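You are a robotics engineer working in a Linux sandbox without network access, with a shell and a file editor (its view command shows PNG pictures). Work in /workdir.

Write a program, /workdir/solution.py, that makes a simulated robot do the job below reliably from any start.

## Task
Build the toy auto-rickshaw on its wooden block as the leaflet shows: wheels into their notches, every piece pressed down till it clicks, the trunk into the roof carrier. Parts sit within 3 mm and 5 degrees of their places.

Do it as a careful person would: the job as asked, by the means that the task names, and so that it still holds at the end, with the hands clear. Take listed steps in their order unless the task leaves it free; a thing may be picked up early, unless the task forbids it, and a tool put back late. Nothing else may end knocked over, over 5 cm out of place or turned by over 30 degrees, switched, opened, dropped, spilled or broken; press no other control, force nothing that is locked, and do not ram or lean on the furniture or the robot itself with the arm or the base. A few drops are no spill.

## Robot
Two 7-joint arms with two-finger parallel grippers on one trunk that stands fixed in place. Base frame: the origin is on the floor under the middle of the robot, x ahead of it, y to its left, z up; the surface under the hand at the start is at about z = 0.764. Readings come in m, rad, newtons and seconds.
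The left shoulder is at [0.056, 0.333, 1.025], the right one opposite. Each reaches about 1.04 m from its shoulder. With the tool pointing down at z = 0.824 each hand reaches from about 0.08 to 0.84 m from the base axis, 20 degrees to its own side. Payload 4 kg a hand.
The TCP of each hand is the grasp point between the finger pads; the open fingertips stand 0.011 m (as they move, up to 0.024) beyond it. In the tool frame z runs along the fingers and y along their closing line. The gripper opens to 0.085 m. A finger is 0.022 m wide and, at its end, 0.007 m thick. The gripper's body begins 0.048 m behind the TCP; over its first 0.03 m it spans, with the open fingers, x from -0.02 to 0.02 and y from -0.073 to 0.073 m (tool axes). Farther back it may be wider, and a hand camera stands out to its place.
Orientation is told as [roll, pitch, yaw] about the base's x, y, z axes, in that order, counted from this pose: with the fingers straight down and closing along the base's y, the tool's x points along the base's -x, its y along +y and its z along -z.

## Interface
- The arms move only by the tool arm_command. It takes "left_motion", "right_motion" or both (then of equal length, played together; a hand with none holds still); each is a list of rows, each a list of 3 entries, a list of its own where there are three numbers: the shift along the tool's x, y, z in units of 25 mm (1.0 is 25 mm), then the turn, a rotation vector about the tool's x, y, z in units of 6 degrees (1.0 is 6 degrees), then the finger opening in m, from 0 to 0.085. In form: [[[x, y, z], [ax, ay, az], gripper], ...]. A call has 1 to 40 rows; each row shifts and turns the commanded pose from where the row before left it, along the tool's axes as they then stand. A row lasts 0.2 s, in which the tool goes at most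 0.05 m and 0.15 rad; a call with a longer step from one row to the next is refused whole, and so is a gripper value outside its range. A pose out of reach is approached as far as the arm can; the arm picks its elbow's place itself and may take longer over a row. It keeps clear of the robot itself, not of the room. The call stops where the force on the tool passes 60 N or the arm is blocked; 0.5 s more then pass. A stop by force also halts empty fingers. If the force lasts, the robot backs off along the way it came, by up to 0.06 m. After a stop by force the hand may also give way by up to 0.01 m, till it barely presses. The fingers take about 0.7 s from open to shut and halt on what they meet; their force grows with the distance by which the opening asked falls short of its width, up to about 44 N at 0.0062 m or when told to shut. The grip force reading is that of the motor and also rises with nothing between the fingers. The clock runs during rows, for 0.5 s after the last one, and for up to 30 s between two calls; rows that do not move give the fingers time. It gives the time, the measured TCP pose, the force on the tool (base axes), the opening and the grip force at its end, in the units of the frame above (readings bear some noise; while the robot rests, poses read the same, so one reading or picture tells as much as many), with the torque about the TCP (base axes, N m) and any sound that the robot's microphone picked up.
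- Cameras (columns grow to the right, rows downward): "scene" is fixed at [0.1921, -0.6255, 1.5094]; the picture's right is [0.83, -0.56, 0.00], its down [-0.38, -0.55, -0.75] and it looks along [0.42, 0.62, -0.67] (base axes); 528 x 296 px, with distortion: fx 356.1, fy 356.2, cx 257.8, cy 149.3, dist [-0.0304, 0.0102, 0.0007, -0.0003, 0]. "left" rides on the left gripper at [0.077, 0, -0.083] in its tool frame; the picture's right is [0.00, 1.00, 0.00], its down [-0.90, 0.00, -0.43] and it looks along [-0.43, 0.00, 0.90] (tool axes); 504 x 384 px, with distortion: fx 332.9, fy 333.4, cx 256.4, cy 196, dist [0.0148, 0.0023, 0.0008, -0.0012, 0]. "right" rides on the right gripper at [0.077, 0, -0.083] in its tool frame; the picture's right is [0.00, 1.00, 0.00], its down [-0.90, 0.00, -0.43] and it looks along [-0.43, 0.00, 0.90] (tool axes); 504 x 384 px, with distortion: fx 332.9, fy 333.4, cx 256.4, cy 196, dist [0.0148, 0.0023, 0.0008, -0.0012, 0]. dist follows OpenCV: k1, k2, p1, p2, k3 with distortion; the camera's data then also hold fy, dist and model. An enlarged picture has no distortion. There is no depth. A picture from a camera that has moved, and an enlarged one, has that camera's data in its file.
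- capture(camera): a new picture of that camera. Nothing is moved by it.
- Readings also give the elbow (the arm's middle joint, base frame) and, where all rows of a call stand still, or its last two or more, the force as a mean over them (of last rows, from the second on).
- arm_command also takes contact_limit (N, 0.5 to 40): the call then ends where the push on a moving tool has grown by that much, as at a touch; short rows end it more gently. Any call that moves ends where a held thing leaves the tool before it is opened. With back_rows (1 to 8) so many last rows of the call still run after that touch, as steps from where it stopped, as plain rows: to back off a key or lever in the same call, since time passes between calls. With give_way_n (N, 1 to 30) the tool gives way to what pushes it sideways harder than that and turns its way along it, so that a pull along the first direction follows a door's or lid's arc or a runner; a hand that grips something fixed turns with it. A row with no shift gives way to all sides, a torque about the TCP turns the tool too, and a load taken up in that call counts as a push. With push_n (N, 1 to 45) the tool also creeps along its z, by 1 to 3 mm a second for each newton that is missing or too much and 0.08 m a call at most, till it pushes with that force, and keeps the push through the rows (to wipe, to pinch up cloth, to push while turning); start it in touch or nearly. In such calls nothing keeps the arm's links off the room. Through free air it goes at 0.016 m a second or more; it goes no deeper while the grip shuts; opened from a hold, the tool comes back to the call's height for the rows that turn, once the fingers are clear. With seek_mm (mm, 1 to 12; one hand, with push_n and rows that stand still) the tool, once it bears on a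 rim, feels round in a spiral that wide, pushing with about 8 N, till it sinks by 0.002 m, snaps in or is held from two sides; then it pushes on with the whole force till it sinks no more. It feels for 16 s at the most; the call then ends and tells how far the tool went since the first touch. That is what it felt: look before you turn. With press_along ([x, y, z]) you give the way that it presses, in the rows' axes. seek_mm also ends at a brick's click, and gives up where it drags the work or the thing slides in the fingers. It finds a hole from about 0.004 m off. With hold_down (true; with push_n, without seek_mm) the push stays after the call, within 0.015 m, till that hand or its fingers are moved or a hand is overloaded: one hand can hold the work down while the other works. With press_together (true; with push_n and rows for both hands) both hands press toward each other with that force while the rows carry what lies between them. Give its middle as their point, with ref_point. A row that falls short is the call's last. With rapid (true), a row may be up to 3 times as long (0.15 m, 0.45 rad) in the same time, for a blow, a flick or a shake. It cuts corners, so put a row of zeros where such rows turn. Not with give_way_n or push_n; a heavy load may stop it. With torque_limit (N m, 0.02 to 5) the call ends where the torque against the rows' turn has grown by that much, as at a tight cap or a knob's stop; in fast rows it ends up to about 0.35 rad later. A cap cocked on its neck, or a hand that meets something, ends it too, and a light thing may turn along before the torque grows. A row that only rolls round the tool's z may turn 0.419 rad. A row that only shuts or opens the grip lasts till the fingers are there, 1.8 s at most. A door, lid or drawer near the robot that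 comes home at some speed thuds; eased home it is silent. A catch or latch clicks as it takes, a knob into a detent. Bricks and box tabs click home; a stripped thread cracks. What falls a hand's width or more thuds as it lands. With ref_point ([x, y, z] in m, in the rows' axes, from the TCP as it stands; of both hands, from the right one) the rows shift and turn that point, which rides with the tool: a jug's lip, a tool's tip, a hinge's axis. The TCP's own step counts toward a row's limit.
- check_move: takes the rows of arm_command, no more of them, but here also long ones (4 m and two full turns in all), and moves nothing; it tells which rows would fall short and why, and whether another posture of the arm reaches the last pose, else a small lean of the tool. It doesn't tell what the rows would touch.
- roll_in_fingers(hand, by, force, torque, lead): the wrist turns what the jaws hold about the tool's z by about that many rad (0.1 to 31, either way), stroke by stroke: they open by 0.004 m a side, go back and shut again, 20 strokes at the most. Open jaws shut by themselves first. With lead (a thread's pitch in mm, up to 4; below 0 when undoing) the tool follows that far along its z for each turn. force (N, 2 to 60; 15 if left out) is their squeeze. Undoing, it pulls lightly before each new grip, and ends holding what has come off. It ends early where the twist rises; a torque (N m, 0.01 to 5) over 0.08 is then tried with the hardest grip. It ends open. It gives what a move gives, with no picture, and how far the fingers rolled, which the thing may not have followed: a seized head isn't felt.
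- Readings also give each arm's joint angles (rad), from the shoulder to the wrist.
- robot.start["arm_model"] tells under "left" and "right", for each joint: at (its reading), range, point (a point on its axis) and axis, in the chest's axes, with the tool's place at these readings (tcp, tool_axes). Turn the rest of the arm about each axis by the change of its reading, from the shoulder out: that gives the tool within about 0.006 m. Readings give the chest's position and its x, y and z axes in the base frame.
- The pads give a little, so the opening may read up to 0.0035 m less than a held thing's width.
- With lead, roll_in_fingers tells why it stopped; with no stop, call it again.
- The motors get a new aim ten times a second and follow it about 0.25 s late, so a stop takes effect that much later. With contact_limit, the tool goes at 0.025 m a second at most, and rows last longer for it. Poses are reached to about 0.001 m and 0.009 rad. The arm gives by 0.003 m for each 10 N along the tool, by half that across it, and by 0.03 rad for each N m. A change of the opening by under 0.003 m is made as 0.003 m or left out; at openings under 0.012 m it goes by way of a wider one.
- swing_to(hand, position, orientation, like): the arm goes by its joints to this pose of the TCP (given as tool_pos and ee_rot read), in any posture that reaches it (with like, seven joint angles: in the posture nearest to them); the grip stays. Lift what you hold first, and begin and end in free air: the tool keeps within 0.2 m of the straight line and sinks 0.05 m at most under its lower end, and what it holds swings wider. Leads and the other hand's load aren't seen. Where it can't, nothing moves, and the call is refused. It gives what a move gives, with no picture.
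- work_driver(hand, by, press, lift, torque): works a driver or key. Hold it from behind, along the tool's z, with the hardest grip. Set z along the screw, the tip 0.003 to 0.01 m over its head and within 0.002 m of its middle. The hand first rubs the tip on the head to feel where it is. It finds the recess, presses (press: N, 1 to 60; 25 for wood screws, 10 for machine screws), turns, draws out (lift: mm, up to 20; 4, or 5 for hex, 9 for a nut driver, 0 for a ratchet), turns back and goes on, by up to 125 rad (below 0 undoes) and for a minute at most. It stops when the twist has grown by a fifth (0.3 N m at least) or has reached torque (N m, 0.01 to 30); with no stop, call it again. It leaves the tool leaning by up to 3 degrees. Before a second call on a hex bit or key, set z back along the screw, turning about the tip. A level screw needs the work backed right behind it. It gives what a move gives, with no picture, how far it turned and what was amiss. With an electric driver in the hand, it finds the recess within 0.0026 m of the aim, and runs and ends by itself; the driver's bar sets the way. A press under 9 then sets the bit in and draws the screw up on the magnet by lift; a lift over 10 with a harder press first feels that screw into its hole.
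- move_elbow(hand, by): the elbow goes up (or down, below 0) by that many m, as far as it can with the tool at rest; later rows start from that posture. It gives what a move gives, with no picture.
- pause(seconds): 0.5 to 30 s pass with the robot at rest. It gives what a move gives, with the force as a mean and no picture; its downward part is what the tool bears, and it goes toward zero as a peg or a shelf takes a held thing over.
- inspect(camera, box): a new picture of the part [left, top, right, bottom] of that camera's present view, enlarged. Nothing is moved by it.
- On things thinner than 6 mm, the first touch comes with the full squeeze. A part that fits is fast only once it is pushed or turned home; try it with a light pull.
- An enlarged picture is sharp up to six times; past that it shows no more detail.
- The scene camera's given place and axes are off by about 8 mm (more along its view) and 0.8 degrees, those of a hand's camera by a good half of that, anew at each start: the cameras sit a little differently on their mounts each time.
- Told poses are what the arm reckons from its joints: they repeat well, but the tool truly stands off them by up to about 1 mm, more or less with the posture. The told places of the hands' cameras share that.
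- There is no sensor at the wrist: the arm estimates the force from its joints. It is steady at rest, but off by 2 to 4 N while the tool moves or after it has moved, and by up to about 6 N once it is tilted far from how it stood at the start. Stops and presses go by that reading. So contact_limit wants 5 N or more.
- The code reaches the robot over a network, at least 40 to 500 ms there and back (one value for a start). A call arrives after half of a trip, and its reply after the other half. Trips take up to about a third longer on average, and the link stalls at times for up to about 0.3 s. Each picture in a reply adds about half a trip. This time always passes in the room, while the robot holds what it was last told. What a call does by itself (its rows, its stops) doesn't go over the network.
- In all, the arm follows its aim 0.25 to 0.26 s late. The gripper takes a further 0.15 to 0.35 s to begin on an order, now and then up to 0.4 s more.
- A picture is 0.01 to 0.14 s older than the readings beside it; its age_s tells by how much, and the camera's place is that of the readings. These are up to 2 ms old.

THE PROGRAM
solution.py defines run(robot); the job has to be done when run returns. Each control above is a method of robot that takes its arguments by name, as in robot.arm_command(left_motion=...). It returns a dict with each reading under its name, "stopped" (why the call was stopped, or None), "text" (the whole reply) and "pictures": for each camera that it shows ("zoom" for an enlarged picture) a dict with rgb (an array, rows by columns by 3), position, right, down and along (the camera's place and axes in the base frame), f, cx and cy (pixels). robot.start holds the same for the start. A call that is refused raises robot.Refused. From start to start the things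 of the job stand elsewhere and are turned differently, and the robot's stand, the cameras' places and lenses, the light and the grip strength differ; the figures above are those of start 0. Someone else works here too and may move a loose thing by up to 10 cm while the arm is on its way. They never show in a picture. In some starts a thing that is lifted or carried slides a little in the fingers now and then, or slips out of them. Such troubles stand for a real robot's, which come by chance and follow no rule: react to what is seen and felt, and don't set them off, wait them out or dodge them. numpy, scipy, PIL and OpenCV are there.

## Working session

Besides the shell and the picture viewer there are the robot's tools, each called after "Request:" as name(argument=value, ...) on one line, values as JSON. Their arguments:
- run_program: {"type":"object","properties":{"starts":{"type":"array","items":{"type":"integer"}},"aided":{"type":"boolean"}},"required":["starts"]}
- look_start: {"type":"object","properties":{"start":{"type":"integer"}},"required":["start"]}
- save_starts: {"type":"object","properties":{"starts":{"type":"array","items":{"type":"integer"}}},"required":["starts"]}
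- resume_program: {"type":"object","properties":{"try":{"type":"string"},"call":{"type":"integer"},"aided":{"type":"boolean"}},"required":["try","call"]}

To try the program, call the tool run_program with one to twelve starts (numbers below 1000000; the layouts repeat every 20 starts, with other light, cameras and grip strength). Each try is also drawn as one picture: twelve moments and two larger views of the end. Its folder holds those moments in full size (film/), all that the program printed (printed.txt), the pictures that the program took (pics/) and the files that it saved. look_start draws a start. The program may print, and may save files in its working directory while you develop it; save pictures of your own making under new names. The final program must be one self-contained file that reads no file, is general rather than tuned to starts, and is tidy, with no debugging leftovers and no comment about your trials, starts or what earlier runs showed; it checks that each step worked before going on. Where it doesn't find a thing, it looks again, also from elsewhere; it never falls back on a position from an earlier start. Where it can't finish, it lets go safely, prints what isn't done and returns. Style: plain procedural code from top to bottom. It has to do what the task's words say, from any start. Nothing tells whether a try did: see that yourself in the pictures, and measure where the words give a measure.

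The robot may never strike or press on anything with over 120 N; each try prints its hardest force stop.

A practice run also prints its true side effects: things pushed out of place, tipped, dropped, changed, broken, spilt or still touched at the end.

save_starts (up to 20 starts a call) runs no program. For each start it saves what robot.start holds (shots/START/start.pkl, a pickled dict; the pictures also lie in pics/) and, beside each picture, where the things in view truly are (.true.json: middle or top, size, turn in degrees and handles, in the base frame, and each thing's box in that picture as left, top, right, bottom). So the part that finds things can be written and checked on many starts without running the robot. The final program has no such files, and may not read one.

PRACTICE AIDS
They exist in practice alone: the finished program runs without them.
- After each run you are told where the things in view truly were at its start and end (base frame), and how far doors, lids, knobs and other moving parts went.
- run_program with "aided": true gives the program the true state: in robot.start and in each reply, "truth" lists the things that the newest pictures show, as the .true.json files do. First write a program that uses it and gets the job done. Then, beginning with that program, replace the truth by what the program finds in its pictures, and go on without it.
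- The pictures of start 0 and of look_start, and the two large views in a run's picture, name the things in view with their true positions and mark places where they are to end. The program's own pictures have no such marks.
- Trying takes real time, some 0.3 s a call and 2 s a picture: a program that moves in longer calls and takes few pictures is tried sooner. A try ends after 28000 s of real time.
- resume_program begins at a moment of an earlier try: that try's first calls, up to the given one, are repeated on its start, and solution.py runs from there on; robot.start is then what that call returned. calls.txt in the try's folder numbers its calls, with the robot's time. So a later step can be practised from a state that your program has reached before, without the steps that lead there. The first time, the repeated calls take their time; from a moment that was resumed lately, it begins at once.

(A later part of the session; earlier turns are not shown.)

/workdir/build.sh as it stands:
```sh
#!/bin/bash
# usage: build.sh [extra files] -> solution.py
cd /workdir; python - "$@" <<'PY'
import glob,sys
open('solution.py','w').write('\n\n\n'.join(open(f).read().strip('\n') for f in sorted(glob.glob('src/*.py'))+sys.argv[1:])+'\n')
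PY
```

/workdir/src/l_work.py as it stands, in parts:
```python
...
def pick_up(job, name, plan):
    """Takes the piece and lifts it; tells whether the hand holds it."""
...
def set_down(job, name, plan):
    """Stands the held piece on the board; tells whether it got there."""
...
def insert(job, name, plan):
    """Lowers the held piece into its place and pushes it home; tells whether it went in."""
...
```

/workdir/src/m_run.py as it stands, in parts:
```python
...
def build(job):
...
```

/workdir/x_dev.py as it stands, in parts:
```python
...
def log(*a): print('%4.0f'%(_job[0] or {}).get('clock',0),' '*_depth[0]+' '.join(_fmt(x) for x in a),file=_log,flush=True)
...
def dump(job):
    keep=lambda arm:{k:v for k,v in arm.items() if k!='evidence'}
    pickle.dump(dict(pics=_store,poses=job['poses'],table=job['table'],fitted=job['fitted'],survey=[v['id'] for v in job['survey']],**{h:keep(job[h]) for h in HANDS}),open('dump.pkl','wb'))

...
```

```bash
cd /workdir
sed -n '/fit_piece/,$p' runs/016_start60/log.txt | head -5 >/dev/null; awk '/PLAN/{p=1} p' runs/016_start60/log.txt | head -95 | cut -c1-210 | sed 's/contact_limit://; s/  */ /g'
```

```text
 180 PLAN rear axle <-65.8 145.3 -8.1|-0.0 0.0 0.0> l w7 come19 go19 tilt 0>0 tip(0 -0 -7) lean0 3s
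 195 follow track v39 0.71 (-0.3 0.0 0.0|-0.3 -0.0 0.1)
 201 pick_up rear axle -> True
 204 follow check_grip v40 0.54 (0.1 0.3 -0.3|-0.0 -0.0 0.2)
 204 vehicle v41 (-0.3 0.3 -0.0|-0.0 0.0 0.1)
 207 follow check_grip v42 0.55 (0.0 0.0 -0.0|0.0 -0.0 0.1)
 207 vehicle v43 (0.0 0.3 -0.0|-0.0 -0.0 0.0)
 211 ! stopped in row 10 (left hand): the force on the tool changed by as much as was asked; the commanded pose now lies on the row's lin
 211 lower {5} at [-0.0, 1.1, -0.0] F [-1.5, 0.6, 2.0] w6.7 
 214 insert rear axle -> True
 214 vehicle v44 (-1.2 0.2 -0.0|-0.0 -0.0 0.0)
 214 follow misplacement v45 0.68 (0.3 0.5 -0.1|-0.5 -0.1 -0.3)
 214 fit_piece rear axle -> True
 214 PLAN front wheel <69.3 85.0 -8.0|0.2 -7.2 85.8> l w15 come27 go27 tilt 7>0 tip(0 0 9) lean0 1s
 220 follow track v46 0.76 (4.1 0.3 -0.5|0.2 -0.0 0.3)
 226 pick_up front wheel -> True
 231 follow check_grip v47 0.51 (0.2 -0.1 -0.2|-0.7 -0.1 -0.1)
 231 vehicle v48 (-1.2 -0.6 0.0|0.0 -0.0 -0.2)
 234 follow check_grip v49 0.52 (0.2 -0.0 -0.1|-0.0 0.1 0.1)
 234 vehicle v50 (-1.3 -0.4 0.1|0.0 -0.0 -0.1)
 238 ! stopped in row 9 (left hand): the force on the tool changed by as much as was asked; the commanded pose now lies on the row's line
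 238 lower {5} at [-1.3, -0.8, 0.3] F [-0.4, -0.1, 2.4] w15.1 
 241 insert front wheel -> True
 241 vehicle v51 (-0.8 -0.3 0.0|0.0 0.0 -0.1)
 241 follow misplacement v52 0.58 (-0.1 0.4 -0.1|0.0 -0.1 -0.0)
 241 fit_piece front wheel -> True
 241 PLAN floor <-239.8 -50.3 -24.5|-0.0 -0.0 -0.1> l w8 come20 go20 tilt 0>0 tip(-13 -0 17) lean0 1s
 247 follow track v53 0.83 (-0.1 0.3 0.0|-0.0 0.0 0.2)
 254 pick_up floor -> True
 257 follow check_grip v54 0.85 (-0.2 0.6 0.1|0.4 0.1 0.2)
 257 vehicle v55 (-0.9 -0.1 0.0|-0.0 0.0 -0.1)
 259 follow check_grip v56 0.85 (-0.0 0.1 0.2|0.2 0.1 -0.1)
 259 vehicle v57 (-0.2 -0.1 -0.0|-0.0 -0.0 0.0)
 264 lower {8} at [-0.0, 0.8, 1.7] F [-1.8, -0.7, 4.6] w8.1 
 267 ! heard: snap
 267 lower {20} at [0.2, 1.1, 1.1] F [-4.1, 2.0, 15.9] w8.1 
 268 ease_off {} at [0.2, 1.1, 1.1] F [-2.8, 1.0, 11.2] w8.1 
 269 ease_off {} at [0.2, 1.1, 1.1] F [-2.0, 0.3, 8.0] w8.1 
 270 ease_off {} at [0.3, 1.1, 1.1] F [-1.4, 0.0, 6.5] w8.1 
 274 insert floor -> True
 274 vehicle v58 (-0.0 0.6 0.0|-0.0 -0.0 0.1)
 274 follow misplacement v59 0.82 (0.3 0.3 1.2|0.4 0.2 0.0)
 274 fit_piece floor -> True
 274 PLAN mudguard <-109.1 -110.3 -24.7|-0.5 19.7 -115.9> r w36 come48 go48 tilt 5>15 tip(0 0 20) lean0 1s
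 285 follow track v60 0.93 (0.0 -0.3 0.1|-0.2 0.2 0.2)
 291 pick_up mudguard -> True
 300 follow check_grip v61 0.76 (-0.5 0.1 -3.6|-1.0 2.2 -0.6)
 300 vehicle v62 (1.1 0.8 -0.0|-0.0 -0.0 -0.0)
 302 follow check_grip v63 0.80 (-0.1 -0.4 0.1|-0.6 0.1 0.1)
 302 vehicle v64 (0.8 0.5 -0.0|0.0 0.0 0.0)
 306 ! stopped in row 7 (right hand): the force on the tool changed by as much as was asked; the commanded pose now lies on the row's lin
 306 lower {8} at [-1.6, 1.2, 8.6] F [-0.8, 0.2, 1.2] w36.1 
 312 ! stopped in row 3 (right hand): it sank and bears again, or is held from two sides; the commanded pose is now the measured one
 312 insert {push_n:12} at [3.2, 1.6, -0.1] F [-1.3, 0.9, 2.2] w36.1 clock: 311.6 left_tool_pos: [0.3617, 0.4402, 1.0933] left_ee_rot: [0.002, 0.0, -2.618] left_wrist_force: [-1.9, -0.1, 0.4] left_mean force:
 315 insert mudguard -> True
 315 vehicle v65 (0.7 1.0 -0.0|0.0 0.0 -0.0)
 315 follow misplacement v66 0.79 (2.1 -0.3 3.9|-1.2 -0.3 0.5)
 325 lower {15} at [67.6, 4.4, 37.0] F [-2.4, -0.1, 13.4] w0.0 
 328 ! heard: snap
 328 lower {15} at [67.9, 4.2, 36.0] F [-6.2, -2.1, 25.6] w0.0 
 330 press_home mudguard -> True
 330 fit_piece mudguard -> True
 330 PLAN driver seat <-428.9 226.9 -24.4|-97.1 -73.7 145.9> l w34 come42 go46 tilt 49>45 tip(2 0 14) lean0 STOP <-204.9 -75.1 -17.7|0.0 0.0 170.1> 3s
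 342 follow track v67 0.80 (0.1 0.4 -0.6|0.5 -0.1 -0.0)
 348 pick_up driver seat -> True
 354 follow check_grip v68 0.58 (-0.2 0.0 -0.1|0.3 1.1 -0.0)
 358 ! stopped in row 11 (left hand): the force on the tool changed by as much as was asked; the commanded pose now lies on the row's lin
 358 lower {5} at [-212.5, -74.7, -26.3] F [-0.6, 2.0, 0.8] w33.9 
 361 set_down driver seat -> True
 361 PLAN driver seat <-205.4 -74.7 -17.7|0.0 0.0 170.1> r w34 come46 go46 tilt 0>0 tip(0 0 3) lean0 0s
 372 follow track v69 0.79 (0.9 -0.5 -0.0|0.0 -0.3 0.9)
 379 pick_up driver seat -> True
 382 follow check_grip v70 0.84 (-0.7 -0.1 0.3|0.1 1.9 0.2)
 382 vehicle v71 (-0.5 1.1 0.3|-0.0 0.0 0.3)
 385 follow check_grip v72 0.71 (-1.7 -0.0 0.5|-0.0 7.8 -0.0)
 385 vehicle v73 (-0.2 0.4 0.2|-0.0 0.0 0.3)
 389 ! stopped in row 7 (right hand): the force on the tool changed by as much as was asked; the commanded pose now lies on the row's lin
 389 lower {8} at [-0.5, 0.7, 8.2] F [0.0, 0.1, 2.8] w33.9 
 406 insert {push_n:12} at [0.3, 2.4, 3.8] F [-7.0, -1.5, 7.8] w33.9 clock: 406.2 left_tool_pos: [0.361, 0.4397, 1.0933] left_ee_rot: [0.004, -0.002, -2.615] left_wrist_force: [-0.8, -0.4, 0.8] left_mean forc
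 407 ease_off {} at [0.3, 2.4, 3.8] F [-6.5, -0.8, 5.8] w33.9 
 409 ease_off {} at [0.3, 2.4, 3.8] F [-6.0, -0.4, 4.1] w33.9 
 412 insert driver seat -> True
 412 vehicle v74 (-1.0 1.2 0.2|-0.0 -0.0 0.0)
 412 follow misplacement v75 0.78 (0.6 -0.2 3.1|0.6 0.2 -0.1)
 429 lower {15} at [5.3, 2.4, 34.9] F [-2.1, 1.4, 11.6] w0.0 
 431 ! heard: snap
 431 lower {15} at [5.0, 1.8, 33.8] F [-6.4, 2.9, 23.0] w0.0 
 433 press_home driver seat -> True
 433 fit_piece driver seat -> True
 433 PLAN passenger seat <-474.7 58.4 -18.1|1.3 -79.3 174.0> l w67 come75 go79 tilt 49>30 tip(10 0 12) lean0 1s
 443 follow track v76 0.84 (0.3 0.8 -1.1|0.9 -0.5 0.2)
 450 pick_up passenger seat -> True
 457 follow check_grip v77 0.81 (0.1 0.2 -0.3|0.1 0.1 -0.1)
 457 vehicle v78 (-1.3 1.1 0.4|-0.0 0.0 -0.1)
 460 follow check_grip v79 0.65 (0.0 -0.1 -0.0|0.0 0.0 -0.2)
```

View /workdir/runs/016_start60/film.png

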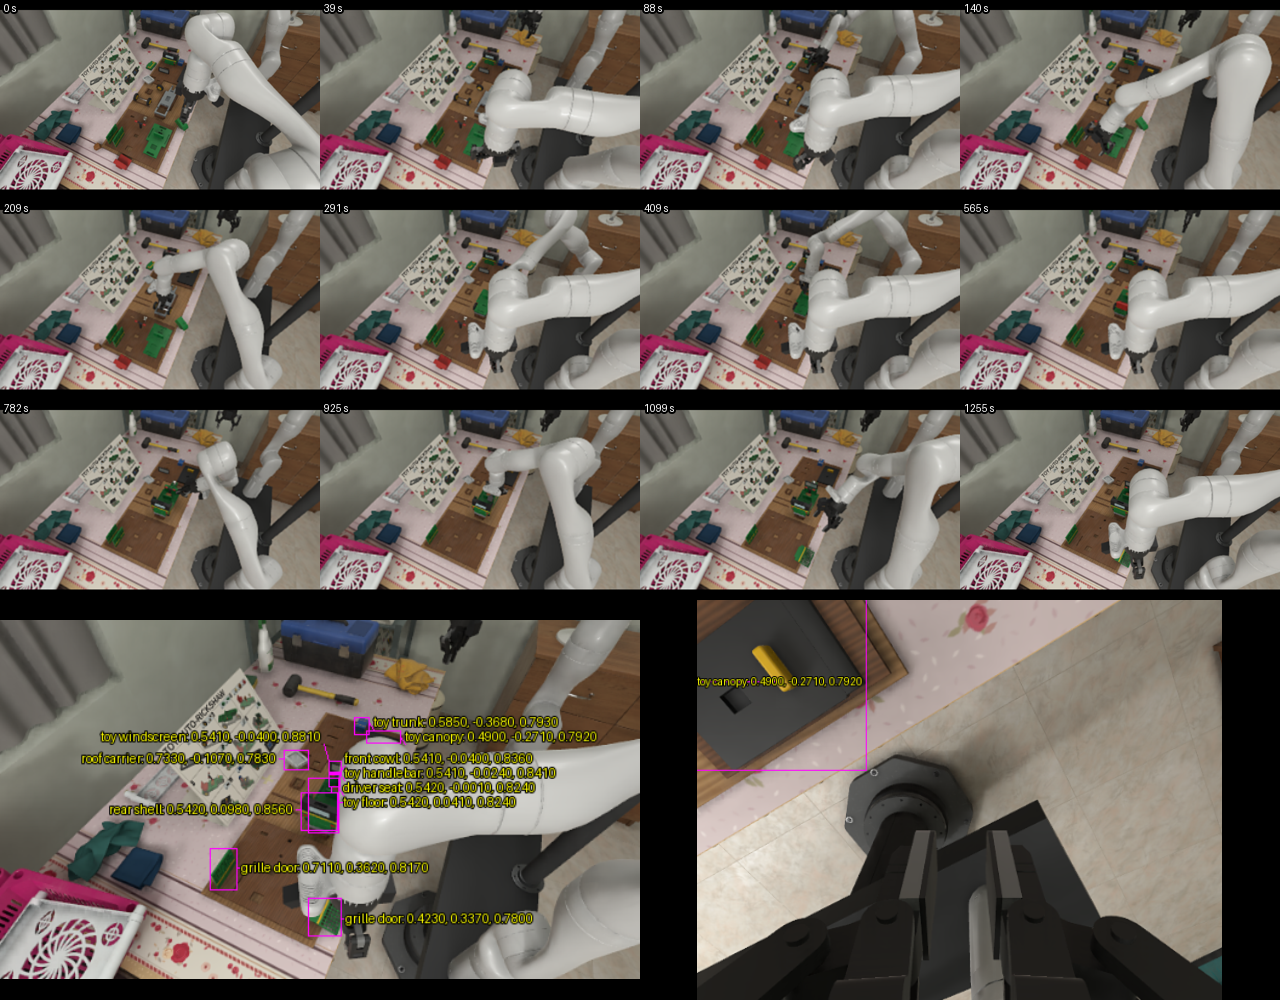

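```bash
cd /workdir && cat > lg.sh <<'EOF'
#!/bin/bash
# usage: lg.sh run_start from to [grep -v pattern]
awk -v a=$2 -v b=$3 '$1+0>=a && $1+0<=b' runs/$1/log.txt | grep -v "ease_off\|changed by as much\|pick_up.*True\|insert.*-> True\|set_down.*True${4:+\|$4}" | sed 's/contact_limit://; s/  */ /g; s/ clock:.*//; s/follow //; s/stopped in row//; s/; the commanded.*//; s/lean0 //; s/-0\.0\b/0/g; s/\b0\.0\b/0/g; s/, / /g' | cut -c1-170
EOF
chmod +x lg.sh; ./lg.sh 016_start60 460 900 "vehicle"; ls runs/016_start60
```

```text
 460 check_grip v79 0.65 (0 -0.1 0|0 0 -0.2)
 465 lower {8} at [-1.0 1.7 3.0] F [-3.2 -3.2 8.8] w68.0 
 467 lower {20} at [-0.8 1.7 2.8] F [-6.1 -2.8 21.9] w68.0 
 474 misplacement v82 0.68 (-0.5 0.2 4.1|0 -0.6 0)
 488 lower {15} at [-73.8 1.9 32.8] F [-4.5 0.9 11.5] w0.0 
 491 ! heard: snap
 491 lower {15} at [-73.7 1.7 31.7] F [-7.9 1.9 22.7] w0.0 
 493 press_home passenger seat -> True
 493 fit_piece passenger seat -> True
 493 PLAN headlamp <-184.3 65.5 -25.0|0 0 0> l w22 come34 go34 tilt 0>0 tip(2 0 7) 0s
 497 track v83 0.79 (-1.1 -0.3 0|0 0 0.2)
 507 check_grip v84 0.66 (-0.3 0 -0.2|0 -0.4 0.5)
 510 check_grip v86 0.65 (0 0 0|0.1 -0.1 0)
 514 lower {8} at [0.2 -0.3 2.0] F [-1.2 -0.2 5.7] w21.6 
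 517 ! heard: snap
 517 lower {20} at [2.6 -0.2 -0.5] F [-2.0 -1.7 11.2] w21.6 
 525 misplacement v89 0.66 (0.6 0.1 4.4|-0.2 1.3 -0.2)
 525 fit_piece headlamp -> True
 525 PLAN handlebar <-240.1 65.0 -24.9|0 0 0.1> l w10 come22 go22 tilt 0>0 tip(0 0 30) 1s
 530 track v90 0.87 (-0.3 0.5 0|0 0 -0.1)
 540 check_grip v91 0.74 (-0.2 -0.3 0|-0.8 -0.2 -0.3)
 543 check_grip v93 0.74 (0 0 0|0 0.1 0.2)
 548 lower {8} at [-0.1 0.6 2.6] F [-2.7 0.2 0.9] w10.9 
 551 ! heard: snap
 551 lower {20} at [0 0.7 1.5] F [-4.6 1.9 11.4] w10.9 
 558 misplacement v96 0.85 (-0.2 -0.1 0.2|0 0.7 0.3)
 558 fit_piece handlebar -> True
 558 PLAN rear shell <340.8 126.0 -25.0|0 -0.1 -0.1> r w20 come32 go32 tilt 0>0 tip(-0 0 65) 1s
 567 track v97 0.74 (-1.2 0.6 0.3|-0.3 0.5 0.2)
 578 check_grip v98 0.49 (0.8 -0.7 0|-0.1 -0.7 0.1)
 582 check_grip v100 0.49 (-0.2 0.2 0|0.2 0.2 0)
 587 lower {8} at [-0.9 1.4 2.9] F [-2.8 -1.4 7.3] w19.9 
 590 lower {20} at [-1.1 2.0 2.8] F [-4.7 -3.6 17.9] w19.9 
 597 misplacement v103 0.65 (-0.4 0.5 2.8|-0.4 -0.1 -0.2)
 613 lower {15} at [-115.7 3.2 99.7] F [-1.7 0.3 12.3] w0.0 
 616 ! heard: snap
 616 lower {15} at [-115.8 3.1 98.5] F [-5.1 1.9 23.6] w0.0 
 618 press_home rear shell -> True
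 618 fit_piece rear shell -> True
 618 PLAN cowl <271.2 270.7 -33.2|99.4 -89.6 -14.0> r w56 come61 go68 tilt 30>60 tip(2 11 21) STOP <-288.4 0.1 17.0|-90.0 0 -89.9> 2s
 629 track v104 0.77 (-0.1 0.1 0.6|-0.6 0.3 -0.1)
 643 check_grip v105 0.73 (1.0 0.4 -0.5|-0.1 -0.5 0.1)
 648 lower {5} at [-336.2 -0.2 8.4] F [-2.1 1.1 3.3] w56.0 
 651 PLAN cowl <-289.5 -0.2 17.0|-90.0 0 -89.9> l w17 come29 go29 tilt 45>45 tip(0 -42 24) 2s
 664 track v106 0.52 (0.3 0 0.1|0.1 0.3 0)
 673 !  12 (left hand): the held thing left the tool
 673 insert cowl -> False
 677 put_aside left -> None
 686 study cowl v107.. False -0.222 None
 712 study cowl v113.. True 0.857 <-213.3 -100.7 -15.6|175.5 89.2 -128.8>
 712 locate cowl -> True
 712 search cowl -> True
 712 PLAN cowl <-213.3 -100.7 -15.6|175.5 89.2 -128.8> l w49 come57 go61 tilt 45>45 tip(-3 -34 24) STOP <-198.0 112.9 17.0|-90.0 0 110.1> 2s
 727 track v116 0.68 (0.3 -0.1 0.2|0.2 -0.5 0)
 741 check_grip v117 0.56 (0.5 -0.2 -0.4|-0.2 0.1 -0.1)
 746 lower {5} at [-244.2 113.1 9.1] F [-3.3 -2.4 0.9] w48.7 
 748 PLAN cowl <-197.6 113.1 17.0|-90.0 0 110.1> l w17 come29 go29 tilt 45>45 tip(0 -42 24) 3s
 758 track v118 0.56 (-0.7 0 -0.1|0.1 0.1 -0.1)
 772 check_grip v119 0.77 (-0.1 0.1 -0.2|0.4 0.1 -0.1)
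 778 check_grip v121 0.63 (0.3 -0.2 -0.3|-0.3 -0.3 0.3)
 782 lower {8} at [-0.7 1.1 2.1] F [-2.9 -0.8 2.7] w17.1 
 785 lower {20} at [-0.3 1.5 1.6] F [-5.8 0.2 13.4] w17.1 
 792 misplacement v124 0.36 (0 -0.6 1.0|-1.3 0 -0.4)
 810 lower {15} at [52.2 3.1 59.2] F [-2.8 0.3 13.1] w0.0 
 813 ! heard: snap
 813 lower {15} at [51.9 2.4 58.4] F [-7.0 1.6 23.5] w0.0 
 815 press_home cowl -> True
 815 fit_piece cowl -> True
 815 PLAN windscreen <230.3 125.7 -24.8|0 0 0> r w6 come18 go18 tilt 0>0 tip(0 -0 32) 1s
 824 track v125 0.85 (0.3 0.7 0|-0.2 -0.4 0.1)
 833 check_grip v126 0.70 (-0.6 -0.2 0.1|-0.2 1.1 0.2)
 836 check_grip v128 0.69 (0 0 0|0 0 -0.1)
 841 lower {8} at [-0.8 1.0 2.9] F [0.3 0.7 2.4] w5.9 
 844 ! heard: snap
 844 lower {20} at [-0.8 1.7 1.6] F [-1.7 -1.0 12.5] w5.9 
 851 misplacement v131 0.84 (0.2 0.3 0.3|-0.1 0.4 0.1)
 851 fit_piece windscreen -> True
 851 PLAN right door <-354.7 130.3 -25.0|0 0 0.6> l w5 come17 go17 tilt 0>0 tip(-0 0 57) 0s
 862 track v132 0.62 (-0.1 0 0|-0.1 0.1 -0.4)
 875 check_grip v133 0.54 (4.7 0.5 0.5|0.4 -7.9 -0.1)
 882 check_grip v135 0.57 (5.3 -0.2 0.1|-0.4 -7.8 -0.4)
 885 lower {8} at [-1.0 0.6 10.8] F [-0.7 1.4 -0.4] w5.9 
calls.txt
dump.pkl
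film
film.png
log.txt
pics
printed.txt
solution.py
```

```bash
cd /workdir; wc -l src/*.py; cat build.sh lg.sh
```

```text
   17 src/0_head.py
  254 src/a_geo.py
  241 src/b_models.py
  114 src/c_edge.py
  197 src/d_arm.py
   76 src/e_cam.py
   60 src/f_colour.py
   34 src/f_world.py
   96 src/g_scan.py
   66 src/h_cal.py
  125 src/i_find.py
  189 src/j_survey.py
  228 src/k_grasp.py
  257 src/l_work.py
   24 src/m_run.py
 1978 total
#!/bin/bash
# usage: build.sh [extra files] -> solution.py
cd /workdir; python - "$@" <<'PY'
import glob,sys
open('solution.py','w').write('\n\n\n'.join(open(f).read().strip('\n') for f in sorted(glob.glob('src/*.py'))+sys.argv[1:])+'\n')
PY
#!/bin/bash
# usage: lg.sh run_start from to [grep -v pattern]
awk -v a=$2 -v b=$3 '$1+0>=a && $1+0<=b' runs/$1/log.txt | grep -v "ease_off\|changed by as much\|pick_up.*True\|insert.*-> True\|set_down.*True${4:+\|$4}" | sed 's/contact_limit://; s/  */ /g; s/ clock:.*//; s/follow //; s/stopped in row//; s/; the commanded.*//; s/lean0 //; s/-0\.0\b/0/g; s/\b0\.0\b/0/g; s/, / /g' | cut -c1-170
```

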